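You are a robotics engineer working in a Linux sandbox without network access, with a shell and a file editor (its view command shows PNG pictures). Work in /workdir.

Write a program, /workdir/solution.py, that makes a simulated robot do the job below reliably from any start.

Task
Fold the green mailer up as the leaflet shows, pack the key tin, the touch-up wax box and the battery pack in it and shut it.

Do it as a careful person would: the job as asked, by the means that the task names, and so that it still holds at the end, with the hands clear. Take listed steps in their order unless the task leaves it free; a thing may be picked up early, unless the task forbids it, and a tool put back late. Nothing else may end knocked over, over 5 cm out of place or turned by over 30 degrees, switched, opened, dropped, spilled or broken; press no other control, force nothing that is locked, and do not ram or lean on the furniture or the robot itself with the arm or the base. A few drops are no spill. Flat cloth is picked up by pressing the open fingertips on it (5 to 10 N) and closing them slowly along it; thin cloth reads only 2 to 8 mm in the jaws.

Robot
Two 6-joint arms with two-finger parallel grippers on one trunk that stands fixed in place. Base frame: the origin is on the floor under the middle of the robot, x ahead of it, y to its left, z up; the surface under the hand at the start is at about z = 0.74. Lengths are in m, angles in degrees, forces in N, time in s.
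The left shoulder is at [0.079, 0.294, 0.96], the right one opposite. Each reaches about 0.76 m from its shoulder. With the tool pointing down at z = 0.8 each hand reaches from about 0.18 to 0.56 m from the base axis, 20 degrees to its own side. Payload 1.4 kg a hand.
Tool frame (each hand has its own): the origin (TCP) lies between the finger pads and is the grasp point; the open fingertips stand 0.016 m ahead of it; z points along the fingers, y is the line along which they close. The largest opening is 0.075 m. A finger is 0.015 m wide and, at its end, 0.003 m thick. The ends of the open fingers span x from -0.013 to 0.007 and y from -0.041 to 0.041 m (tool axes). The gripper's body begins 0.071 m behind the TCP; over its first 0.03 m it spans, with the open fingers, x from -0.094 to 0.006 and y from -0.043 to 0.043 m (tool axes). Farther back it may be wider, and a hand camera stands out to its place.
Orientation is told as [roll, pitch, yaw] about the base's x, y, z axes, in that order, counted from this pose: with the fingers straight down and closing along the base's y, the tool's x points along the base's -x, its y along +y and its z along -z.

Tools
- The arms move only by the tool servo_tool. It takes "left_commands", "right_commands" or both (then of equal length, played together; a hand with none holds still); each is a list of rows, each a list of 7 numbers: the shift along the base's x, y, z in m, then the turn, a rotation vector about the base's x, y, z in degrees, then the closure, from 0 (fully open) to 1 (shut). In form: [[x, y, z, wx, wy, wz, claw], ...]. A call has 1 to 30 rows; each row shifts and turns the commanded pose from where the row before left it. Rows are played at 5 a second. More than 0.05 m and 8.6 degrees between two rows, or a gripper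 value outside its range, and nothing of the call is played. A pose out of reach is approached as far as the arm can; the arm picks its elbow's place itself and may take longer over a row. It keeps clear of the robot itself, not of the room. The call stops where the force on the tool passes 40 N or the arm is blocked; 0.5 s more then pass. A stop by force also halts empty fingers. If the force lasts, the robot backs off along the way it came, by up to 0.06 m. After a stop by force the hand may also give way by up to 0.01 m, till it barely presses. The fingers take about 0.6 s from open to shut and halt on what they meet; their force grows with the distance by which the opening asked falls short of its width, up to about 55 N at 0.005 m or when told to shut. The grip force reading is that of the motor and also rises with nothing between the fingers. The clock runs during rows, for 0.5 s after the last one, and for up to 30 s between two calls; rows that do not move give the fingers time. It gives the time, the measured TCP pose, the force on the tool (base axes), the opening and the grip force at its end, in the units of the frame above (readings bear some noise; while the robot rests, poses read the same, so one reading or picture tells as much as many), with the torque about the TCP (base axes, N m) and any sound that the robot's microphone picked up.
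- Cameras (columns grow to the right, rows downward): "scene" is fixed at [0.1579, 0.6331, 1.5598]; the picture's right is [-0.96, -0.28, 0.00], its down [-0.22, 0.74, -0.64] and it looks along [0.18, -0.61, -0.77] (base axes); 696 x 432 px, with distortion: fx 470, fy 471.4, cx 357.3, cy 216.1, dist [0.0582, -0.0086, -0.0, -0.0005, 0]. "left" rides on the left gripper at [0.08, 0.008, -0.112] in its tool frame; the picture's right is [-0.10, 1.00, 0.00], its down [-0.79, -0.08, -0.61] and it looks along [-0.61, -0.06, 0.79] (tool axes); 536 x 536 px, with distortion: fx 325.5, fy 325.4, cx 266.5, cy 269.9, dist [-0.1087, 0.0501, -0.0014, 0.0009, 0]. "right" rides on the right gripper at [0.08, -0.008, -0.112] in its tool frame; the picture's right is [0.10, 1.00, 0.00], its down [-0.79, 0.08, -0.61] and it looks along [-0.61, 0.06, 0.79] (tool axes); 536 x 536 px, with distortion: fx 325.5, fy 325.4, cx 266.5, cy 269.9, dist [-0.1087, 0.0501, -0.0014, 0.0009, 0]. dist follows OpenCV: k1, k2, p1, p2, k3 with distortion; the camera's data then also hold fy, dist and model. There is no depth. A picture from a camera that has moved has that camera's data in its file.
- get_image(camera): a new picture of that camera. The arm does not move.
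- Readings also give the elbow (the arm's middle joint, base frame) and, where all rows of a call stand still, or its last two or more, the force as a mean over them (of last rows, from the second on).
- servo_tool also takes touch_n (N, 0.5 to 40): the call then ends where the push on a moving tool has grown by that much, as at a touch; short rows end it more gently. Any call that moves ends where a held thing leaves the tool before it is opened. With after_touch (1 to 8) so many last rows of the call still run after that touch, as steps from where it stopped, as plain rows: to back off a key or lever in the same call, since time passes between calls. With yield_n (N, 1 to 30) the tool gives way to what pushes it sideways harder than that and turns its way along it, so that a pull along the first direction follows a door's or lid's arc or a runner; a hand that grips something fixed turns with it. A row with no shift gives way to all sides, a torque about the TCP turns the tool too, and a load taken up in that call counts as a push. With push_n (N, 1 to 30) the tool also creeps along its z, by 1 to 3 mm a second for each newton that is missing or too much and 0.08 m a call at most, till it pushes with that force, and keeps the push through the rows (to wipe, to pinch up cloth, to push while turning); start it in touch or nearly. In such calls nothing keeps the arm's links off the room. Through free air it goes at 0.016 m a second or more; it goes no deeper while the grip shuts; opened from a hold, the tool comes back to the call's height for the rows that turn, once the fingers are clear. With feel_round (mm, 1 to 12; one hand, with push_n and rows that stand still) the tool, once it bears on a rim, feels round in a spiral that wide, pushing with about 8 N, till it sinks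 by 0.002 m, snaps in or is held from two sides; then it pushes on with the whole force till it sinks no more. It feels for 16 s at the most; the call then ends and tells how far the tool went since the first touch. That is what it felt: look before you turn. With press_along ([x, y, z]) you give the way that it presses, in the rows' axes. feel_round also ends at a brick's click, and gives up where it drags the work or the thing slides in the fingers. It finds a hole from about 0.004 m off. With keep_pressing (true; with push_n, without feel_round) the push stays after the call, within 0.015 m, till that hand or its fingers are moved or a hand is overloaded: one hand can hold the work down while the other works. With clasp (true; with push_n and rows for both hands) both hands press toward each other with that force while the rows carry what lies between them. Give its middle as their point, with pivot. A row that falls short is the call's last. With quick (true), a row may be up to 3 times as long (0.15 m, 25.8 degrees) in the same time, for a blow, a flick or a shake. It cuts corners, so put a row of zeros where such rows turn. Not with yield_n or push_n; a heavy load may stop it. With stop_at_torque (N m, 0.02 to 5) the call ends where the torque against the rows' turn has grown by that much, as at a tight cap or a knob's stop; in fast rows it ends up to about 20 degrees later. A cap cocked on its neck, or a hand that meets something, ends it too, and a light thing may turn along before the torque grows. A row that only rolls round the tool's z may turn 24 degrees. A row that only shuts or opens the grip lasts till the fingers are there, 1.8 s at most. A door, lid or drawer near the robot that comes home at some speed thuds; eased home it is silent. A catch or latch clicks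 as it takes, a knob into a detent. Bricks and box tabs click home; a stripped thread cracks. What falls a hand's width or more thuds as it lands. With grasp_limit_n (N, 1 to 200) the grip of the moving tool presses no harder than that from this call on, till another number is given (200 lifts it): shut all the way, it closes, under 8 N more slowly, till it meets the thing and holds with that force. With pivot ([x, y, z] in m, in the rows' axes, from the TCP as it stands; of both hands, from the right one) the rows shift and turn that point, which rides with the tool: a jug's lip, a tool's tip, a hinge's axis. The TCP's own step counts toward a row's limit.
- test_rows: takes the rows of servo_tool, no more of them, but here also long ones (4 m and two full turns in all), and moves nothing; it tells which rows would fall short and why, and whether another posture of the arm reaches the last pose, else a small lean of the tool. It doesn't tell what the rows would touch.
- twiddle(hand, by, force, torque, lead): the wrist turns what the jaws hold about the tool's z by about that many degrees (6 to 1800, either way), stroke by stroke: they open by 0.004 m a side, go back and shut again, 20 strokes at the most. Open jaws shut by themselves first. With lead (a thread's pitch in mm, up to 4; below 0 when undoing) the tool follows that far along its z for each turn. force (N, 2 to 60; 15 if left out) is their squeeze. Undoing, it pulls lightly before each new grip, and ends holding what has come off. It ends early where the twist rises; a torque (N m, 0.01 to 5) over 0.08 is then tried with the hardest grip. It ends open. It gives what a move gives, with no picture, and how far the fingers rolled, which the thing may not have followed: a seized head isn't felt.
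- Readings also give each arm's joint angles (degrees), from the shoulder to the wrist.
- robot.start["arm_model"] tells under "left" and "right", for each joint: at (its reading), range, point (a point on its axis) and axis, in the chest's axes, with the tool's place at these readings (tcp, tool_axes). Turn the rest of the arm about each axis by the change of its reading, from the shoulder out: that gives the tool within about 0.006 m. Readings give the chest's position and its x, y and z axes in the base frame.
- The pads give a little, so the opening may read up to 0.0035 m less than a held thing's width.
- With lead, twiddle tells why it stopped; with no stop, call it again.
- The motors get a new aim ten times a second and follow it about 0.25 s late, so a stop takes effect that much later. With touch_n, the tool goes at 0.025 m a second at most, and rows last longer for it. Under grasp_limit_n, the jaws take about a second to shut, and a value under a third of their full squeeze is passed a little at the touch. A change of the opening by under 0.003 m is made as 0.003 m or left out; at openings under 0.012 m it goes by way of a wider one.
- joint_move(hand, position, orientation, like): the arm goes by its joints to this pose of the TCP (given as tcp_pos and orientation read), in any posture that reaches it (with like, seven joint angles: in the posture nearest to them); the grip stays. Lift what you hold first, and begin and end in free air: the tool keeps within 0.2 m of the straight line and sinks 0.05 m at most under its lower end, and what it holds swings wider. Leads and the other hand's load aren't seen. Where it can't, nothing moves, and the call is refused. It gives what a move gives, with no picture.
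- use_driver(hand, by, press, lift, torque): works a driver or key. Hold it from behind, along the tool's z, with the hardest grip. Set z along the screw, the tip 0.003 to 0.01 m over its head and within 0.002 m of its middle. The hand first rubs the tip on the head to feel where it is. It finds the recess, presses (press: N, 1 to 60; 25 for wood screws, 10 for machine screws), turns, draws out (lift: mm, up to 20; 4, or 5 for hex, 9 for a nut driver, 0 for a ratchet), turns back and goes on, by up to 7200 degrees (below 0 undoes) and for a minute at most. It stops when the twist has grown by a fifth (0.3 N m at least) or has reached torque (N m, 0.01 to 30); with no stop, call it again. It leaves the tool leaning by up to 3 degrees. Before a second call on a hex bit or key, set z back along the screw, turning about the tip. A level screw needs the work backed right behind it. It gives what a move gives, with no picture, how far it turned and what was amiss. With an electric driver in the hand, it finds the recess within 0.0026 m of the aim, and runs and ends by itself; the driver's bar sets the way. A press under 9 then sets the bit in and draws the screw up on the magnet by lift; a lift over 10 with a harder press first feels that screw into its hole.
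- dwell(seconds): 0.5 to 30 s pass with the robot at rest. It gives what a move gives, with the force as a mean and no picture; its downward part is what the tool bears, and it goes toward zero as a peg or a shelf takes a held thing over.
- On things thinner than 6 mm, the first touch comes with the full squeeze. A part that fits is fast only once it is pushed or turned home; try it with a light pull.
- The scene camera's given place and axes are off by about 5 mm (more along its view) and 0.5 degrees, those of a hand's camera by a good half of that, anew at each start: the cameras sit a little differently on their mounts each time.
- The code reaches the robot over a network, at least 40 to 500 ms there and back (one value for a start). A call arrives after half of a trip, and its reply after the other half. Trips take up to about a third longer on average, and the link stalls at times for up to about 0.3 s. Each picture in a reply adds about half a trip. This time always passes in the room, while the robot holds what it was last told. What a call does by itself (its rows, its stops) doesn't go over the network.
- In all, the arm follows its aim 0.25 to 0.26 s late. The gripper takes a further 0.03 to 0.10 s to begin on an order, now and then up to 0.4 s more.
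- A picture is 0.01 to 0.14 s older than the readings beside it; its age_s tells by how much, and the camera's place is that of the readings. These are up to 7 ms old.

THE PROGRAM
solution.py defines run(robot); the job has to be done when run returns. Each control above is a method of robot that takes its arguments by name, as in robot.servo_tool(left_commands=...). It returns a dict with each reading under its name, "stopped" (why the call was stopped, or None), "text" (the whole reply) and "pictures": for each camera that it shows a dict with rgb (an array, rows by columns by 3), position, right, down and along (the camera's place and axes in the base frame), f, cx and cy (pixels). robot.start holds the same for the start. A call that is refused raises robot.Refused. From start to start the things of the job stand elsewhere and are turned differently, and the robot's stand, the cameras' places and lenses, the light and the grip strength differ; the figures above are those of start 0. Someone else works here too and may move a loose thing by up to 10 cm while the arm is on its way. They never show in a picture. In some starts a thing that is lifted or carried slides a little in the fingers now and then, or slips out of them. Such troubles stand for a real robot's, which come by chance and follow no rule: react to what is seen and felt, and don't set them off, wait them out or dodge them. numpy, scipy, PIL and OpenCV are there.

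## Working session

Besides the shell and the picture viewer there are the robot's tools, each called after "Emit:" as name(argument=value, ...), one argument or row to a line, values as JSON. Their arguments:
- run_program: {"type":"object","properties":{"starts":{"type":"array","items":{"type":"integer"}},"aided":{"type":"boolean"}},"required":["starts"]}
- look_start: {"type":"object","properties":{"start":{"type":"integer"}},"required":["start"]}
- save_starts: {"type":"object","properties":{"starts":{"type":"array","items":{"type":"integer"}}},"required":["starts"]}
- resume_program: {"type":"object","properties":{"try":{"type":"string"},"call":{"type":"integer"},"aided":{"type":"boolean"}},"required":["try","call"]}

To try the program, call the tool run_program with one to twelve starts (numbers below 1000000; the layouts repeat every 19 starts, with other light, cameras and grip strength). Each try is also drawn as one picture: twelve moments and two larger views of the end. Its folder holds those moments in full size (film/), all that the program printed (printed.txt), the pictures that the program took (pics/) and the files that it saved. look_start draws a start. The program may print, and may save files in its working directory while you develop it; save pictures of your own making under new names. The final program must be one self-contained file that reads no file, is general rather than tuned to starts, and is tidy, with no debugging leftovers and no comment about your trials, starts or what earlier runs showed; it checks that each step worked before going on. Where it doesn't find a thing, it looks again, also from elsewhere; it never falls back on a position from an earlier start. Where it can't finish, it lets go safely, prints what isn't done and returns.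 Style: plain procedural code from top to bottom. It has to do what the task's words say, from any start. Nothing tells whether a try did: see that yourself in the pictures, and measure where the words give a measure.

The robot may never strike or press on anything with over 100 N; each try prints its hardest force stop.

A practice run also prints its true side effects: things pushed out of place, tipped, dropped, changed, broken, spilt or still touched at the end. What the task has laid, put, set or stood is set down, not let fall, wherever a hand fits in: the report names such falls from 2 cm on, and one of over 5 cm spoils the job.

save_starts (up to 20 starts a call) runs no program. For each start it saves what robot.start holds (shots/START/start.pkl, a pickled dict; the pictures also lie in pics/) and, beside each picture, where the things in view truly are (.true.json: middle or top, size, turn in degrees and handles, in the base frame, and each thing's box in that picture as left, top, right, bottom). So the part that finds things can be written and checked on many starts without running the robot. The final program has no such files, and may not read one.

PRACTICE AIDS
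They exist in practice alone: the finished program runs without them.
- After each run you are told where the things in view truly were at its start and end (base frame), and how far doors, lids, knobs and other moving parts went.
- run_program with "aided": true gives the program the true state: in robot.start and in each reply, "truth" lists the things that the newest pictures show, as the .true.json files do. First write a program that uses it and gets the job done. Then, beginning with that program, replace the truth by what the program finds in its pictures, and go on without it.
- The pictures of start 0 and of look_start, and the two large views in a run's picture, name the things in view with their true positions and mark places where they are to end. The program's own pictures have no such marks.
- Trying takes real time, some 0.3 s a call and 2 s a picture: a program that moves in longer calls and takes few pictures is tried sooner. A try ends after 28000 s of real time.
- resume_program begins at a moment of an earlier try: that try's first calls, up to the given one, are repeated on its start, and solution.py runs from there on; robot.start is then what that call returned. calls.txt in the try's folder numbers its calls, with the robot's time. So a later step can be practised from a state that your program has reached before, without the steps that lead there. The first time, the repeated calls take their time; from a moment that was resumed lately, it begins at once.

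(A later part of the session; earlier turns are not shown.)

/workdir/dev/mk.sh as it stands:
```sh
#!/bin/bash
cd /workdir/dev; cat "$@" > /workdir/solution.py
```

```bash
cd /workdir/src; wc -c [a-z]_*.py; cat mk.sh; cat a_kin.py b_model.py
```

```text
 4343 a_kin.py
 6424 b_model.py
12778 c_vision.py
 8637 d_motion.py
11423 e_find.py
19168 f_fold.py
 8119 g_pack.py
 6396 h_close.py
 6003 x_dev.py
 6136 z_run.py
89427 total
#!/bin/bash
# mk.sh experiment.py : development build;  mk.sh : final build
cd /workdir/src
if [ -n "$1" ]; then cat [a-w]_*.py x_dev.py "$@" > /workdir/solution.py; else cat [a-w]_*.py z_run.py > /workdir/solution.py; fi
"""Folds the green mailer, packs the three things in it and shuts it.

Lengths are in mm and angles in degrees; metres appear only in the robot's calls.
The mailer's frame has its origin under the middle of its base, x toward the lid, y to the left.
"""
import re
from types import SimpleNamespace

import cv2
import numpy as np
from scipy import ndimage
from scipy.spatial import ConvexHull
from scipy.spatial.transform import Rotation

S = SimpleNamespace()

HANDS = ("left", "right")
SIDE = {"left": 1, "right": -1}
OTHER = {"left": "right", "right": "left"}
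TABLE = 740.0
DOWN = np.diag([-1.0, 1.0, -1.0])
UP = np.array([0.0, 0.0, 1.0])
TIP = np.array([0.0, 0.0, 16.0])
OPENING = 75.0
RAD = np.pi / 180


class Trouble(Exception):
    pass


# ---------------------------------------------------------------- rotations and arms

def vec(*v):
    return np.array(v, float)


def unit(v):
    return np.asarray(v, float) / np.linalg.norm(v)


def turn(w):
    """Matrix of the rotation vector w."""
    return cv2.Rodrigues(np.asarray(w, float) * RAD)[0]


def turn_of(R):
    return Rotation.from_matrix(R).as_rotvec(degrees=True)


def rx(a):
    return turn([a, 0, 0])


def ry(a):
    return turn([0, a, 0])


def rz(a):
    return turn([0, 0, a])


JOINT_RANGE = np.array([[-148, 173], [-88, 118], [2, 175], [-88, 88], [2, 178], [-118, 118]], float)


def arm_chain(h, q):
    """TCP, tool axes, and a point and the direction of each joint's axis at the angles q."""
    s = SIDE[h]
    points = np.array([[60, 300, 919.1], [80, 300, 960], [80, 300, 1224], [20, 300, 1469],
                       [-19.5, 300, 1543], [20, 264.7, 1543]]) * [1, s, 1]
    axes = np.array([[0, 0, -s], [0, 1, 0], [0, 1, 0], [0, 1, 0], [-s, 0, 0], [0, 1, 0]], float)
    R, t = np.eye(3), np.zeros(3)
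    for j in range(6):
        points[j], axes[j] = t + R @ points[j], R @ axes[j]
        step = turn(axes[j] * q[j])
        R, t = step @ R, points[j] + step @ (t - points[j])
    return t + R @ [64, 133.7 * s, 1543], R @ [[1, 0, 0], [0, 0, -s], [0, s, 0]], points, axes


def arm_pose(h, q):
    return arm_chain(h, q)[:2]


def arm_angles(h, p, R):
    """Joint angles for a tool pose, and how far they are inside the arm's range."""
    mirror = np.diag([1.0, SIDE[h], 1.0])
    R = mirror @ R @ mirror
    wrist = mirror @ p - R @ [44, 0, 166.3] - [60, 300, 960]
    q1 = -np.arctan2(wrist[1], wrist[0]) / RAD
    R = rz(q1) @ R
    q5 = np.arccos(np.clip(-R[1, 2], -1, 1)) / RAD
    pitch = np.arctan2(R[0, 2], R[2, 2]) / RAD % 360
    roll = (ry(pitch) @ rx(-q5)).T @ R @ rx(-90)
    x = np.hypot(*wrist[:2]) - 20 - 74 * np.sin(pitch * RAD)
    z = wrist[2] - 74 * np.cos(pitch * RAD)
    upper, fore = 264.0, np.hypot(60, 245)
    bend = np.arccos(np.clip((x * x + z * z - upper ** 2 - fore ** 2) / (2 * upper * fore), -1, 1))
    q2 = (np.arctan2(x, z) - np.arctan2(fore * np.sin(bend), upper + fore * np.cos(bend))) / RAD
    q3 = (bend + np.arctan2(60, 245)) / RAD
    q = vec(q1, q2, q3, pitch - q2 - q3, q5, np.arctan2(roll[0, 2], roll[0, 0]) / RAD)
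    spare = min((q - JOINT_RANGE[:, 0]).min(), (JOINT_RANGE[:, 1] - q).min(), upper + fore - np.hypot(x, z) - 4)
    return q, spare


def block(x, y, z):
    return np.array([[a, b, c] for a in x for b in y for c in z], float)


def tube(a, b, radius):
    along = unit(b - a)
    u = unit(np.cross(along, [0.3, 0.5, 0.8]))
    ring = [np.cos(t) * u + np.sin(t) * np.cross(along, u) for t in np.arange(10) * np.pi / 5]
    return np.vstack([a + (b - a) * k + radius * np.array(ring) for k in np.linspace(0, 1, 6)])


def arm_parts(h, q, gap):
    """Convex point sets that cover the fingers, the gripper and the arm."""
    p, R, points, axes = arm_chain(h, q)
    parts = [np.vstack([block((back, 6), (s * gap / 2, s * (gap / 2 + thick)), (z,))
                        for z, back, thick in ((16, -6, 2), (-40, -50, 21), (-66, -94, 28))]) for s in (1, -1)]
    parts += [block((-94, 6), (-45, 45), (-101, -66)), tube(vec(-44, 0, -100), vec(-44, 0, -200), 33),
              block((-14, 40, 102), (-20, 20), (-136, -108))]
    wrist = p - R @ [44, 0, 166.3]
    return [part @ R.T + p for part in parts] + [
        tube(wrist - 35 * SIDE[h] * axes[4], wrist + 90 * SIDE[h] * axes[4], 34), tube(wrist, points[3], 42),
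        tube(points[3], points[2], 50), tube(points[2], points[1], 50)]


# ---------------------------------------------------------------- the mailer

CARD = 2.8
HALF_CARD = CARD / 2


def cut_out():
    """Each panel as its parent, a point and the direction of its hinge, and its outline in the flat blank.
    The base counts as hinged to the table at the blank's front edge, about which the blank is tilted once."""
    def mirrored(points):
        return [(x, -y) for x, y in points[::-1]]

    def whole(points):
        return points + mirrored(points)

    panels = {
        "base": (None, (-121.8, 0), (0, -1), whole([(-59, 98.3), (59, 98.3)])),
        "front": ("base", (-59, 0), (0, 1), whole([(-121.8, 10), (-121.8, 95.1), (-59, 95.1)])),
        "back": ("base", (59, 0), (0, -1), whole([(59, 95.1), (119.5, 95.1), (122.1, 88)])),
        "lid": ("back", (122.1, 0), (0, -1), whole([(122.1, 87.2), (236.3, 87.2)])),
        "flap": ("lid", (236.3, 0), (0, -1),
                 whole([(236.3, 82.5), (273, 82.5), (283, 79.5), (290.2, 71.7), (293, 62)]))}
    ear = [(63, 95.1), (63, 147), (66, 150), (104, 150), (117.7, 124), (119.7, 95.1)]
    wing = [(123.5, 87.2), (129, 105), (141, 120), (157, 132.3), (173, 141.1), (210, 141.1), (228.6, 87.2)]
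    for h, s in SIDE.items():
        for name, parent, outline in (
                ("front ear", "front", [(-x, y) for x, y in ear[::-1]]),
                ("back ear", "back", ear),
                ("outer", "base", [(-59.5, 98.3), (-59.5, 161.4), (59.5, 161.4), (59.5, 98.3)]),
                ("top", h + " outer", [(-56, 161.4), (-55.6, 168.2), (55.6, 168.2), (56, 161.4)]),
                ("inner", h + " top", [(-55.6, 168.2), (-52.5, 229.6), (52.5, 229.6), (55.6, 168.2)]),
                ("wing", "lid", wing)):
            panels[h + " " + name] = (parent, (0, s * outline[0][1]), (s, 0), outline if s > 0 else mirrored(outline))
    return panels


PANELS = cut_out()
NAMES = list(PANELS)
OUTLINES = [np.array(PANELS[name][3], float) for name in NAMES]


def lineage(name):
    return [] if name is None else [name] + lineage(PANELS[name][0])


CARRIES = np.array([[a in lineage(b) for b in NAMES] for a in NAMES])


def inside(points, outline, margin=0.0):
    """Which points lie within a convex outline, by at least the margin."""
    sides = np.roll(outline, -1, 0) - outline
    sides = sides / np.linalg.norm(sides, axis=1)[:, None]
    d = points[..., None, :] - outline
    return (d[..., 0] * sides[:, 1] - d[..., 1] * sides[:, 0] >= margin).all(-1)


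def outline_marks():
    """Points along all outlines: place, outward direction, panel, and the hinge they lie on (0 on a cut edge)."""
    marks = []
    for i, outline in enumerate(OUTLINES):
        for a, b in zip(outline, np.roll(outline, -1, 0)):
            length = np.linalg.norm(b - a)
            count = int((length - 3) / 4)
            for k in range(count):
                t = (b - a) / length
                p, out = a + t * (1.5 + (length - 3) * (k + 0.5) / count), vec(-t[1], t[0])
                beyond = [j for j, other in enumerate(OUTLINES) if j != i and inside(p + out, other)]
                notch = p[0] < -120 and abs(p[1]) < 10
                tab = abs(p[1]) > 229 and 18 < abs(p[0]) < 42
                if not (notch or tab):
                    marks.append((*p, *out, i, max(i, beyond[0]) if beyond else 0))
    marks = np.array(marks)
    return marks[:, :2], marks[:, 2:4], marks[:, 4].astype(int), marks[:, 5].astype(int)


MARK_AT, MARK_OUT, MARK_PANEL, MARK_HINGE = outline_marks()

# The estimate holds the mailer's place, its hinge angles and the errors of the arms and the cameras.
PLACE = np.arange(3)
HINGES = 3 + np.arange(len(NAMES))
ANGLE = dict(zip(NAMES, HINGES))
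OFFSET = {"left": 20 + np.arange(6), "right": 26 + np.arange(6)}
SAG = {"left": 32 + np.arange(6), "right": 38 + np.arange(6)}
MOUNT = {"left": 44 + np.arange(6), "right": 50 + np.arange(6), "scene": 56 + np.arange(6)}
SAG_SPREAD = vec(0.25, 0.3, 0.35, 0.5, 0.4, 0.5)


def begin_estimate():
    spread = np.full(62, 0.15)
    spread[PLACE], spread[ANGLE["base"]] = (20, 20, 5), 0
    for h in HANDS:
        spread[OFFSET[h]] = 1, 0.8, 1, 2.5, 1.4, 2
        spread[SAG[h]] = SAG_SPREAD
        spread[MOUNT[h]] = 0.25, 0.25, 0.25, 2, 2, 2
    spread[MOUNT["scene"]] = 0.4, 0.4, 0.4, 4, 4, 6
    S.x, S.cov = np.zeros(len(spread)), np.diag(spread ** 2)
    S.seen_at = {h: np.zeros(6) for h in HANDS}


def angle(name):
    return S.x[ANGLE[name]]


def expect(name, value, spread):
    i = ANGLE[name]
    S.x[i] = value
    S.cov[i, :] = S.cov[:, i] = 0
    S.cov[i, i] = spread ** 2


def may_have_moved(shift, yaw):
    S.cov[PLACE, PLACE] += vec(shift, shift, yaw) ** 2


def may_have_bent(spread, *names):
    i = [ANGLE[name] for name in names]
    S.cov[i, i] += spread ** 2


def near(goal, shift, yaw):
    return np.linalg.norm(S.x[:2] - goal[:2]) < shift and abs(S.x[2] - goal[2]) < yaw


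def unsure_hinges(spread):
    return np.flatnonzero(S.cov[HINGES, HINGES] > spread ** 2)


def mailer_frame(x=None):
    x = S.x if x is None else x
    return vec(x[0], x[1], TABLE), rz(x[2])


def in_mailer_frame(points):
    origin, axes = mailer_frame()
    return (points - origin) @ axes


def panel_frames(x):
    """Origin and axes of each panel's mid-plane in the base frame, for points given as in the flat blank."""
    origin, R = mailer_frame(x)
    frames, table = {}, (origin + [0, 0, HALF_CARD], R)
    for name, (parent, point, axis, _) in PANELS.items():
        t, R = frames.get(parent, table)
        fold, point = turn(vec(*axis, 0) * x[ANGLE[name]]), vec(*point, 0)
        frames[name] = t + R @ (point - fold @ point), R @ fold
    return frames


def on_panel(name, point, angles=None):
    """Where a point of a panel is in the mailer's frame, with some of the hinges set to other angles."""
    x = S.x.copy()
    x[PLACE] = 0
    for hinge, value in (angles or {}).items():
        x[ANGLE[hinge]] = value
    t, R = panel_frames(x)[name]
    return t + R @ np.asarray(point, float) - [0, 0, TABLE]


def card_points(x, spacing, panels=CARRIES[0]):
    """Points spread evenly over these panels, in the base frame."""
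    grid = block(np.arange(-118, 293, spacing), np.arange(-226 // spacing + 1, 226 // spacing + 1) * spacing, (0,))
    return np.vstack([t + grid[inside(grid[:, :2], outline)] @ R.T
                      for (t, R), outline, use in zip(panel_frames(x).values(), OUTLINES, panels) if use])
```

```bash
cd /workdir/src; cat c_vision.py d_motion.py
```

```text
# ---------------------------------------------------------------- seeing the mailer

def read_pose(reply, h):
    R = Rotation.from_euler("xyz", reply[h + "_orientation"], degrees=True).as_matrix() @ DOWN
    return np.array(reply[h + "_tcp_pos"]) * 1000, R


def make_shot(reply, name):
    """A picture with its camera's data, its green parts and the arms' readings."""
    data = reply["pictures"][name]
    rgb = cv2.GaussianBlur(data["rgb"].astype(np.float32), (0, 0), 0.8)
    excess = rgb[..., 1] - rgb[..., 0]
    green = np.clip((excess / (rgb[..., 1] + rgb[..., 0] + 8) - 0.02) / 0.09, 0, 1) * (rgb[..., 1] > 0.97 * rgb[..., 2])
    shot = SimpleNamespace(
        name=name, rgb=rgb, excess=excess, green=green.astype(np.float32), lens=data,
        place=np.array(data["position"]) * 1000, axes=np.array([data["right"], data["down"], data["along"]]).T,
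        q={h: arm_angles(h, *read_pose(S.reply, h))[0] for h in HANDS},
        gap={h: S.reply[h + "_finger_gap"] * 1000 for h in HANDS})
    if name in HANDS:
        keep = sag_kept(name, shot.q[name])
        i = SAG[name]
        S.x[i] *= keep
        S.cov[i, :] *= keep
        S.cov[:, i] *= keep
        S.cov[i, i] += (1 - keep ** 2) * SAG_SPREAD ** 2 + 0.08 ** 2
        S.seen_at[name] = shot.q[name]
    shot.clear = clear_view(shot)
    return shot


def take(name):
    return make_shot(S.robot.get_image(camera=name), name)


def sag_kept(h, q):
    return np.exp(-np.linalg.norm((q - S.seen_at[h]) * [1, 1, 1, 1, 1, 0.5]) / 70)


def joint_error(h, q, x=None):
    x = S.x if x is None else x
    return x[OFFSET[h]] + x[SAG[h]] * sag_kept(h, q)


def twists(points, axes):
    return np.hstack([np.cross(points, axes), axes]) * RAD


def camera_of(shot, x):
    """The camera's true place and axes, and how each unknown moves it (as a twist)."""
    place, axes, moves = shot.place, shot.axes, np.zeros((len(x), 6))
    if shot.name in HANDS:
        h, q = shot.name, shot.q[shot.name]
        p0, R0 = arm_pose(h, q)
        p1, R1, points, joint_axes = arm_chain(h, q + joint_error(h, q, x))
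        place, axes = p1 + R1 @ R0.T @ (place - p0), R1 @ R0.T @ axes
        moves[OFFSET[h]] = twists(points, joint_axes)
        moves[SAG[h]] = moves[OFFSET[h]] * sag_kept(h, q)
    i = MOUNT[shot.name]
    place = place + axes @ x[i[3:]]
    moves[i[:3]], moves[i[3:], :3] = twists(place, axes.T), axes.T
    return place, axes @ turn(x[i[:3]]), moves


def project(shot, camera, points):
    local = (points - camera[0]) @ camera[1]
    u, v = (local[..., k] / np.maximum(local[..., 2], 1) for k in (0, 1))
    k1, k2, p1, p2, k3 = shot.lens["dist"]
    r2 = np.minimum(u * u + v * v, 2.0)
    scale = 1 + r2 * (k1 + r2 * (k2 + r2 * k3))
    return np.stack([shot.lens["f"] * (u * scale + 2 * p1 * u * v + p2 * (r2 + 2 * u * u)) + shot.lens["cx"],
                     shot.lens["fy"] * (v * scale + 2 * p2 * u * v + p1 * (r2 + 2 * v * v)) + shot.lens["cy"]], -1)


def sample(image, pixels):
    pixels = np.clip(pixels, -9, 9999).astype(np.float32)
    flat = pixels.reshape(len(pixels), -1, 2)
    return cv2.remap(image, flat[..., 0], flat[..., 1], cv2.INTER_LINEAR).reshape(pixels.shape[:-1] + image.shape[2:])


def clear_view(shot):
    """1 where neither arm covers the picture."""
    camera = camera_of(shot, S.x)
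    mask = np.ones(shot.green.shape, np.uint8)
    for h in HANDS:
        parts = arm_parts(h, shot.q[h] + joint_error(h, shot.q[h]), shot.gap[h])
        for part in parts[:4] if h == shot.name else parts:
            part = part[(part - camera[0]) @ camera[1][:, 2] > 25]
            if len(part) > 2:
                cv2.fillConvexPoly(mask, cv2.convexHull(np.clip(project(shot, camera, part), -3e3, 3e3).astype(np.int32)), 0)
    return cv2.erode(mask, np.ones((11, 11), np.uint8), borderValue=0).astype(np.float32)


def visible_edges(shot, x, panels):
    """The outline marks of these panels at which the camera should see the green end: pixel, outward direction,
    panel, and how each unknown shifts them along that direction."""
    camera = camera_of(shot, x)
    frames = list(panel_frames(x).values())
    origins, axes = np.array([f[0] for f in frames]), np.array([f[1] for f in frames])
    folded = np.r_[True, x[HINGES[1:]] > 40]
    use = np.flatnonzero(panels[MARK_PANEL] & folded[MARK_HINGE])
    panel, R, cut = MARK_PANEL[use], axes[MARK_PANEL[use]], MARK_HINGE[use] == 0
    points = origins[panel] + np.einsum("nij,nj->ni", R[:, :, :2], MARK_AT[use])
    out = np.einsum("nij,nj->ni", R[:, :, :2], MARK_OUT[use])
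    rays = camera[0] - points
    distance = np.linalg.norm(rays, axis=1)
    facing = (rays * R[:, :, 2]).sum(1) / distance
    points = points + HALF_CARD * np.sign(facing)[:, None] * R[:, :, 2]
    pixels = project(shot, camera, points)
    good = (np.abs(facing) > 0.15) & (-rays @ camera[1][:, 2] > 40) & (cut | (facing < 0))
    if good.any():
        good &= sample(shot.clear, pixels) > 0.9
    tan_edge = cut & ((rays * out).sum(1) * CARD * shot.lens["f"] / distance ** 2 > 1.3)
    beyond = points + out * (2.5 / np.maximum(np.abs(facing), 0.4))[:, None]
    for i, outline in enumerate(OUTLINES):
        b = (camera[0] - origins[i]) @ axes[i]
        for behind, a in enumerate(((points - origins[i]) @ axes[i], (beyond - origins[i]) @ axes[i])):
            share = a[:, 2] / (a[:, 2] - b[2] + 1e-9)
            hit = (share < 1) & (panel != i) & inside((a + (b - a) * share[:, None])[:, :2], outline, -1.5)
            good &= ~(hit & ~tan_edge) if behind else ~(hit & (share > 0))
    points, pixels, out, panel, normal = points[good], pixels[good], out[good], panel[good], R[good, :, 2]
    slopes = np.stack([project(shot, camera, points + 0.1 * e) - pixels for e in np.eye(3)], -1) * 10
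    across = np.einsum("nij,nj->ni", slopes, np.cross(normal, out))[:, ::-1] * [1, -1]
    across *= (np.sign(np.einsum("ni,nij,nj->n", across, slopes, out)) / (np.linalg.norm(across, axis=1) + 1e-9))[:, None]
    g = np.einsum("ni,nij->nj", across, slopes)
    lines = np.hstack([g, np.cross(points, g)])
    J = -lines @ camera[2].T
    J[:, :2] = g[:, :2]
    J[:, 2] = lines @ twists(mailer_frame(x)[0], UP)
    for i, (_, point, axis, _) in enumerate(PANELS.values()):
        hinge = twists(origins[i] + axes[i] @ vec(*point, 0), axes[i] @ vec(*axis, 0))
        J[:, HINGES[i]] = lines @ hinge * CARRIES[i, panel]
    return pixels, across, panel, J


def edge_profile(shot, pixels, across, reach):
    """How much the picture looks like green ending, at each whole pixel from -reach to reach across the edges."""
    path = pixels[:, None] + across[:, None] * np.arange(-reach - 3, reach + 4)[:, None]
    green, excess, clear = sample(shot.green, path), sample(shot.excess, path), sample(shot.clear, path)
    drop = np.minimum(green[:, :-6], green[:, 1:-5]) - np.minimum(green[:, 4:-2], green[:, 5:-1])
    return np.maximum(drop, 0) * clear[:, 3:-3], excess[:, 2:-4] - excess[:, 4:-2]


def read_edges(shots, x, panels, reach):
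    """The profiles of the edges in all the pictures, with their panels and how each unknown shifts them."""
    parts = []
    for shot in shots:
        pixels, across, panel, J = visible_edges(shot, x, panels)
        if len(J):
            parts.append((*edge_profile(shot, pixels, across, reach), panel, J))
    empty = np.zeros((0, 2 * reach + 1))
    return [np.concatenate(part) for part in zip((empty, empty, np.zeros(0, int), np.zeros((0, len(x)))), *parts)]


def search_edges(shots, panels, reach=70):
    """The best start for a fit among all estimates that the present uncertainty allows."""
    profile, _, _, J = read_edges(shots, S.x, panels, reach)
    if len(J) < 8:
        return S.x
    values, vectors = np.linalg.eigh(S.cov)
    root = vectors * np.sqrt(np.maximum(values, 0))
    _, sizes, ways = np.linalg.svd(J @ root, full_matrices=False)
    root = root @ ways[:max(1, (sizes > 0.15 * np.sqrt(len(J))).sum())].T
    shifts = J @ root
    width = np.median(np.linalg.norm(shifts, axis=1))
    tries, rng = np.zeros((1, root.shape[1])), np.random.default_rng(0)
    for spread in (1.2, 0.6, 0.35, 0.2, 0.12, 0.07, 0.04):
        blur = max(1.0, 0.35 * spread * width)
        score = np.minimum(ndimage.gaussian_filter1d(profile, blur, axis=1) * max(1, 0.6 * blur), 1)
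        score[:, [0, -1]] = 0
        tries = np.vstack([tries, tries[rng.integers(len(tries), size=1500)] + rng.normal(0, spread, (1500, root.shape[1]))])
        at = np.clip(np.rint(tries @ shifts.T).astype(int) + reach, 0, 2 * reach)
        total = score[np.arange(len(J)), at].sum(1) - 0.8 * (tries ** 2).sum(1)
        tries = tries[np.argsort(-total)[:25]]
    return S.x + root @ tries[0]


def fit_edges(shots, panels, x):
    """Fits the estimate to the edges of these panels, beginning at x. Gives it with its covariance, how many marks
    of each panel were found and were to be seen, and its merit."""
    prior, fit = np.linalg.inv(S.cov + 1e-9 * np.eye(len(x))), None
    for reach in (9, 6, 4, 3):
        profile, slope, panel, J = read_edges(shots, x, panels, reach)
        if len(J) < 8:
            return SimpleNamespace(x=S.x.copy(), cov=S.cov, found=np.zeros(len(NAMES)), shown=np.zeros(len(NAMES)), merit=0)
        rows, steps = np.arange(len(J)), np.arange(-reach, reach + 1)
        k = np.clip((slope * (profile > 0.45) * np.exp(-0.7 * (steps / reach) ** 2)).argmax(1), 1, 2 * reach - 1)
        before, peak, after = slope[rows, k - 1], slope[rows, k], slope[rows, k + 1]
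        found = (profile[rows, k] > 0.45) & (peak >= np.maximum(before, after)) & (peak > 2)
        miss = steps[k] + (after - before) / (2 * np.maximum(2 * peak - before - after, 1e-3)) * found
        step = np.zeros(len(x))
        for _ in range(4):
            weight = found / (1 + ((miss - J @ step) / (0.35 * reach)) ** 2) / 1.6 ** 2
            information = prior + J.T @ (J * weight[:, None])
            step = np.linalg.solve(information, J.T @ (weight * miss) - prior @ (x - S.x))
        x = x + step
        x[HINGES] = np.minimum(x[HINGES], 122)
    found &= np.abs(miss - J @ step) < 2
    return SimpleNamespace(x=x, cov=np.linalg.inv(information), found=np.bincount(panel, found, len(NAMES)),
                           shown=np.bincount(panel, None, len(NAMES)),
                           merit=(found - 0.25).sum() - 0.6 * (x - S.x) @ prior @ (x - S.x))


def scan_hinge(shots, x, name, panels):
    """Sets a hinge in x to the angle at which the pictures show most of the edges that it carries."""
    i, carried = ANGLE[name], panels & CARRIES[NAMES.index(name)]
    spread, scores = np.sqrt(S.cov[i, i]), []
    values = np.arange(max(S.x[i] - 3 * spread, -35), min(S.x[i] + 3 * spread, 125), 2.0)
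    for x[i] in values:
        scores.append((read_edges(shots, x, carried, 2)[0].max(1) - 0.35).sum() - 1.2 * ((x[i] - S.x[i]) / spread) ** 2)
    x[i] = values[np.argmax(scores)] if scores else S.x[i]


def fit_all(shots):
    """Fits of the whole mailer: one made at once, and one hinge by hinge from the parts that are known best."""
    whole = np.ones(len(NAMES), bool)
    unsure, starts = unsure_hinges(3), [search_edges(shots, whole)]
    if len(unsure):
        sure = ~CARRIES[unsure].any(0)
        starts.append(fit_edges(shots, sure, search_edges(shots, sure)).x)
        for k, i in enumerate(unsure):
            scan_hinge(shots, starts[1], NAMES[i], ~CARRIES[unsure[k + 1:]].any(0))
    return [fit_edges(shots, whole, x) for x in starts]


def track(shots, enough):
    """Brings the estimate up to date with pictures, also where the mailer has moved more than it should have.
    Tells whether a great enough share of the edges was found; the estimate stays as it was otherwise."""
    cov, fits = S.cov, []
    for shift, yaw, doubt in ((0, 0, 0), (10, 3, 5), (35, 8, 14)):
        S.cov = cov.copy()
        may_have_moved(shift, yaw)
        fits += [(fit.merit * (1 - doubt / 60) - doubt, fit) for fit in fit_all(shots)]
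        best = max(fits, key=lambda entry: entry[0])[1]
        if best.found.sum() > (0.6 if shift else 0.72) * (best.shown.sum() + 9):
            break
    S.found, S.shown = best.found, best.shown
    seen = (S.found.sum() + 10) / (S.shown.sum() + 20) > enough
    S.x, S.cov = (best.x, best.cov) if seen else (S.x, cov)
    return seen


def look(name):
    return track([take(name)], 0.33)


def confirm(h):
    """Looks with a hand that is about to touch the mailer."""
    before = S.x[PLACE].copy()
    if not look(h) or np.linalg.norm(S.x[:2] - before[:2]) > 35:
        raise Trouble("the mailer is not where it was")


def correct(J, miss, spread):
    gain = S.cov @ J.T @ np.linalg.inv(J @ S.cov @ J.T + np.eye(len(miss)) * spread ** 2)
    S.x, S.cov = S.x + gain @ miss, S.cov - gain @ J @ S.cov


# ---------------------------------------------------------------- moving

STIFFNESS = vec(5200, 5200, 4000, 330, 300, 170)


def begin(robot):
    S.robot, S.reply = robot, robot.start
    S.aim = {h: read_pose(robot.start, h) for h in HANDS}
    S.gap = {h: OPENING for h in HANDS}
    S.clicks, S.carried = 0, None
    begin_estimate()


def pad(sign, gap):
    """The end of one finger's pad, in the tool's frame."""
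    return vec(0, sign * gap / 2, 16)


def at(point, R, tip=TIP):
    """The TCP pose that puts a point of the tool at a point of the mailer's frame."""
    origin, axes = mailer_frame()
    return origin + axes @ (np.asarray(point, float) - R @ tip), axes @ R


def pushing(h, point, R, force, tip=TIP):
    """The pose to ask of the soft joints, so that the tool stands at the point and pushes with this force."""
    p, R = at(point, R, tip)
    q, spare = arm_angles(h, p, R)
    if spare < -3:
        raise Trouble("a place is out of the %s hand's reach" % h)
    _, _, points, axes = arm_chain(h, q)
    return arm_pose(h, q + np.cross(axes, p + R @ tip - points) @ mailer_frame()[1] @ force / STIFFNESS)


def reached(h, p, R):
    """Where the tool truly is when it reads this pose."""
    q = arm_angles(h, p, R)[0]
    return arm_pose(h, q + joint_error(h, q))


def true_pose(h):
    return reached(h, *read_pose(S.reply, h))


def tip_place(h, tip=TIP):
    """Where a point of the tool is, in the mailer's frame."""
    p, R = true_pose(h)
    return in_mailer_frame(p + R @ tip)


def aim_for(h, pose):
    q = arm_angles(h, *pose)[0]
    q, spare = arm_angles(h, *arm_pose(h, q - joint_error(h, q)))
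    if spare < 0.5 or arm_angles(h, *pose)[1] < -3:
        raise Trouble("a place is out of the %s hand's reach" % h)
    return arm_pose(h, q)


def ease(h, pose, gap=OPENING):
    """How far a pose is from the end of the arm's range, and from the plate on the robot's chest."""
    q, spare = arm_angles(h, *pose)
    points = np.vstack(arm_parts(h, q, gap)[:5])
    plate = np.hypot(np.maximum(points[:, 0] - 165, 0), np.maximum(np.abs(points[:, 2] - 822) - 23, 0)).min()
    return min(spare, plate - 22)


def leaned(h, pose, tip=TIP):
    """The pose with the tool leaning about its tip, as far as the arm needs to reach there with ease."""
    p, R = pose
    point = p + R @ tip
    axis = unit(np.cross(point - [60, 300 * SIDE[h], 0], [0, 0, 1]))
    for lean in range(0, 70, 3):
        tilted = turn(axis * lean) @ R
        if arm_angles(h, point - tilted @ tip, tilted)[1] > 9:
            return point - tilted @ tip, tilted
    return pose


def line(h, poses, step=30.0):
    """Rows along straight lines through the poses. A pose may carry the jaws' gap as a third item."""
    rows = [(*S.aim[h], S.gap[h])]
    for pose in poses:
        rows += steps(rows[-1], (*aim_for(h, pose[:2]), pose[2] if len(pose) > 2 else rows[-1][2]), step)
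    return rows[1:]


def arc(h, poses, gap=None):
    """Rows along which all joints turn evenly from pose to pose. The jaws shut at once, but open late."""
    angles, path = [arm_angles(h, *pose)[0] for pose in [S.aim[h]] + [aim_for(h, pose) for pose in poses]], []
    for q0, q1 in zip(angles, angles[1:]):
        fine = [arm_pose(h, q0 + (q1 - q0) * k / 8) for k in range(9)]
        count = int(8 * max(max(np.linalg.norm(a[0] - b[0]) / 40, np.linalg.norm(turn_of(a[1] @ b[1].T)) / 8)
                            for a, b in zip(fine, fine[1:]))) + 1
        path += [arm_pose(h, q0 + (q1 - q0) * k / count) for k in range(1, count + 1)]
    gap = S.gap[h] if gap is None else gap
    return [(*pose, gap if 2 * k >= len(path) else min(gap, S.gap[h])) for k, pose in enumerate(path, 1)]


def clearances(h, rows):
    """About how far the hand and the arm are from the standing parts of the mailer, at each of these true poses."""
    frames = list(panel_frames(S.x).values())
    card = np.vstack([card_points(S.x, 16)] + [t + MARK_AT[MARK_PANEL == i][::2] @ R[:, :2].T for i, (t, R) in enumerate(frames)])
    card, room = card[card[:, 2] > TABLE + 12], []
    for p, R, gap in rows:
        hulls = [ConvexHull(part).equations for part in arm_parts(h, arm_angles(h, p, R)[0], gap)[:7]]
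        room.append(min((card @ faces[:, :3].T + faces[:, 3]).max(1).min(initial=99) for faces in hulls))
    return np.array(room)


def free_way(h, pose, gap=None):
    """Rows through free air to the pose, by a detour where the direct way would come too near the mailer."""
    ways = []
    for detour in ([], [rest_pose(h)], [far_pose(h)]):
        rows = arc(h, detour + [pose], gap)
        room = clearances(h, [(*reached(h, p, R), width) for p, R, width in rows])
        nearness = (np.maximum(22 - room, 0) ** 2).sum() / 20
        ways.append((len(rows) + nearness, rows))
        if nearness < 2:
            break
    return min(ways, key=lambda way: way[0])[1]


def steps(start, end, step=45.0, swivel=8.0):
    """Rows along the straight line between two poses with their gaps."""
    (p0, R0, gap0), (p1, R1, gap1) = start, end
    w = turn_of(R1 @ R0.T)
    count = int(max(np.linalg.norm(p1 - p0) / step, np.linalg.norm(w) / swivel)) + 1
    return [(p0 + (p1 - p0) * k, turn(w * k) @ R0, gap0 + (gap1 - gap0) * k) for k in np.arange(1, count + 1) / count]


def play(paths, **options):
    """Plays rows for one hand or both. Tells whether all of them were played. Card that slips between the
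    jaws stops a call like a lost thing; unless a thing is carried, the rows then go on."""
    while any(paths.values()):
        count, commands = min(30, max(len(rows) for rows in paths.values())), {}
        for h, rows in paths.items():
            commands[h + "_commands"] = []
            for p1, R1, gap in (rows + [rows[-1]] * count)[:count]:
                p0, R0 = S.aim[h]
                row = [*(p1 - p0) / 1000, *turn_of(R1 @ R0.T), np.clip(1 - gap / OPENING, 0, 1)]
                commands[h + "_commands"].append([float(value) for value in row])
                S.aim[h], S.gap[h] = (p1, R1), gap
        S.reply = S.robot.servo_tool(**commands, **options)
        stop = S.reply["stopped"] or ""
        S.clicks += str(S.reply.get("heard")).count("click")
        if stop or any("out of reach" in key for key in S.reply):
            for h in HANDS if "force" in stop else paths:
                S.aim[h] = read_pose(S.reply, h)
            if "left the tool" not in stop or S.carried:
                return False
            row = re.search(r"row (\d+)", stop)
            done = int(row.group(1)) - 1 if row else count - 1
            paths = {h: rows[min(done, len(rows) - 1):] for h, rows in paths.items()}
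            paths = {h: steps((*S.aim[h], rows[0][2]), rows[0]) + rows[1:] for h, rows in paths.items()}
        elif all(len(rows) <= count for rows in paths.values()):
            break
        else:
            paths = {h: rows[min(count, len(rows) - 1):] for h, rows in paths.items()}
    return True


def move(paths, **options):
    if not play(paths, **options):
        raise Trouble("a hand was stopped on its way")


def glide(h, poses, step=30.0):
    move({h: line(h, poses, step)})


def push(h, poses, step):
    """Like glide, where a stop by force is no harm. Tells whether the hand got to the end."""
    return play({h: line(h, poses, step)})


def travel(poses, gap=None, **options):
    """Moves through free air. A hand that ends far from its aim has had its aim reset by a stop, and goes on."""
    done = play({h: free_way(h, pose, gap) for h, pose in poses.items()}, **options)
    if not done or any(np.linalg.norm(read_pose(S.reply, h)[0] - S.aim[h][0]) > 9 for h in poses):
        S.aim.update({h: read_pose(S.reply, h) for h in poses})
        move({h: free_way(h, pose, gap) for h, pose in poses.items()})


def swing(h, pose, gap=None):
    travel({h: pose}, gap, grasp_limit_n=200)


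def set_gap(h, gap, **options):
    play({h: [(*S.aim[h], gap)]}, **options)


def sided(h, R):
    """A pose of the left hand, as it is for the left hand or mirrored for the right one."""
    mirror = np.diag([1.0, SIDE[h], 1.0])
    return mirror @ R @ mirror


def far_pose(h):
    """A pose in which the arm leaves the scene camera a free view."""
    return (vec(225, 530, 990), rz(25) @ DOWN) if h == "left" else (vec(290, -420, 960), rz(10) @ DOWN)


def rest_pose(h, back=0.0):
    """A pose above the mailer from which the hand's camera sees all of it; drawn back, it also stands lower."""
    place = vec(np.clip(S.x[0] - 45, 300, 400) - 0.7 * back, np.clip(S.x[1], -100, 100) + 125 * SIDE[h], 990 - back)
    return place, sided(h, rz(-30) @ ry(-15 - back / 5) @ DOWN)
```

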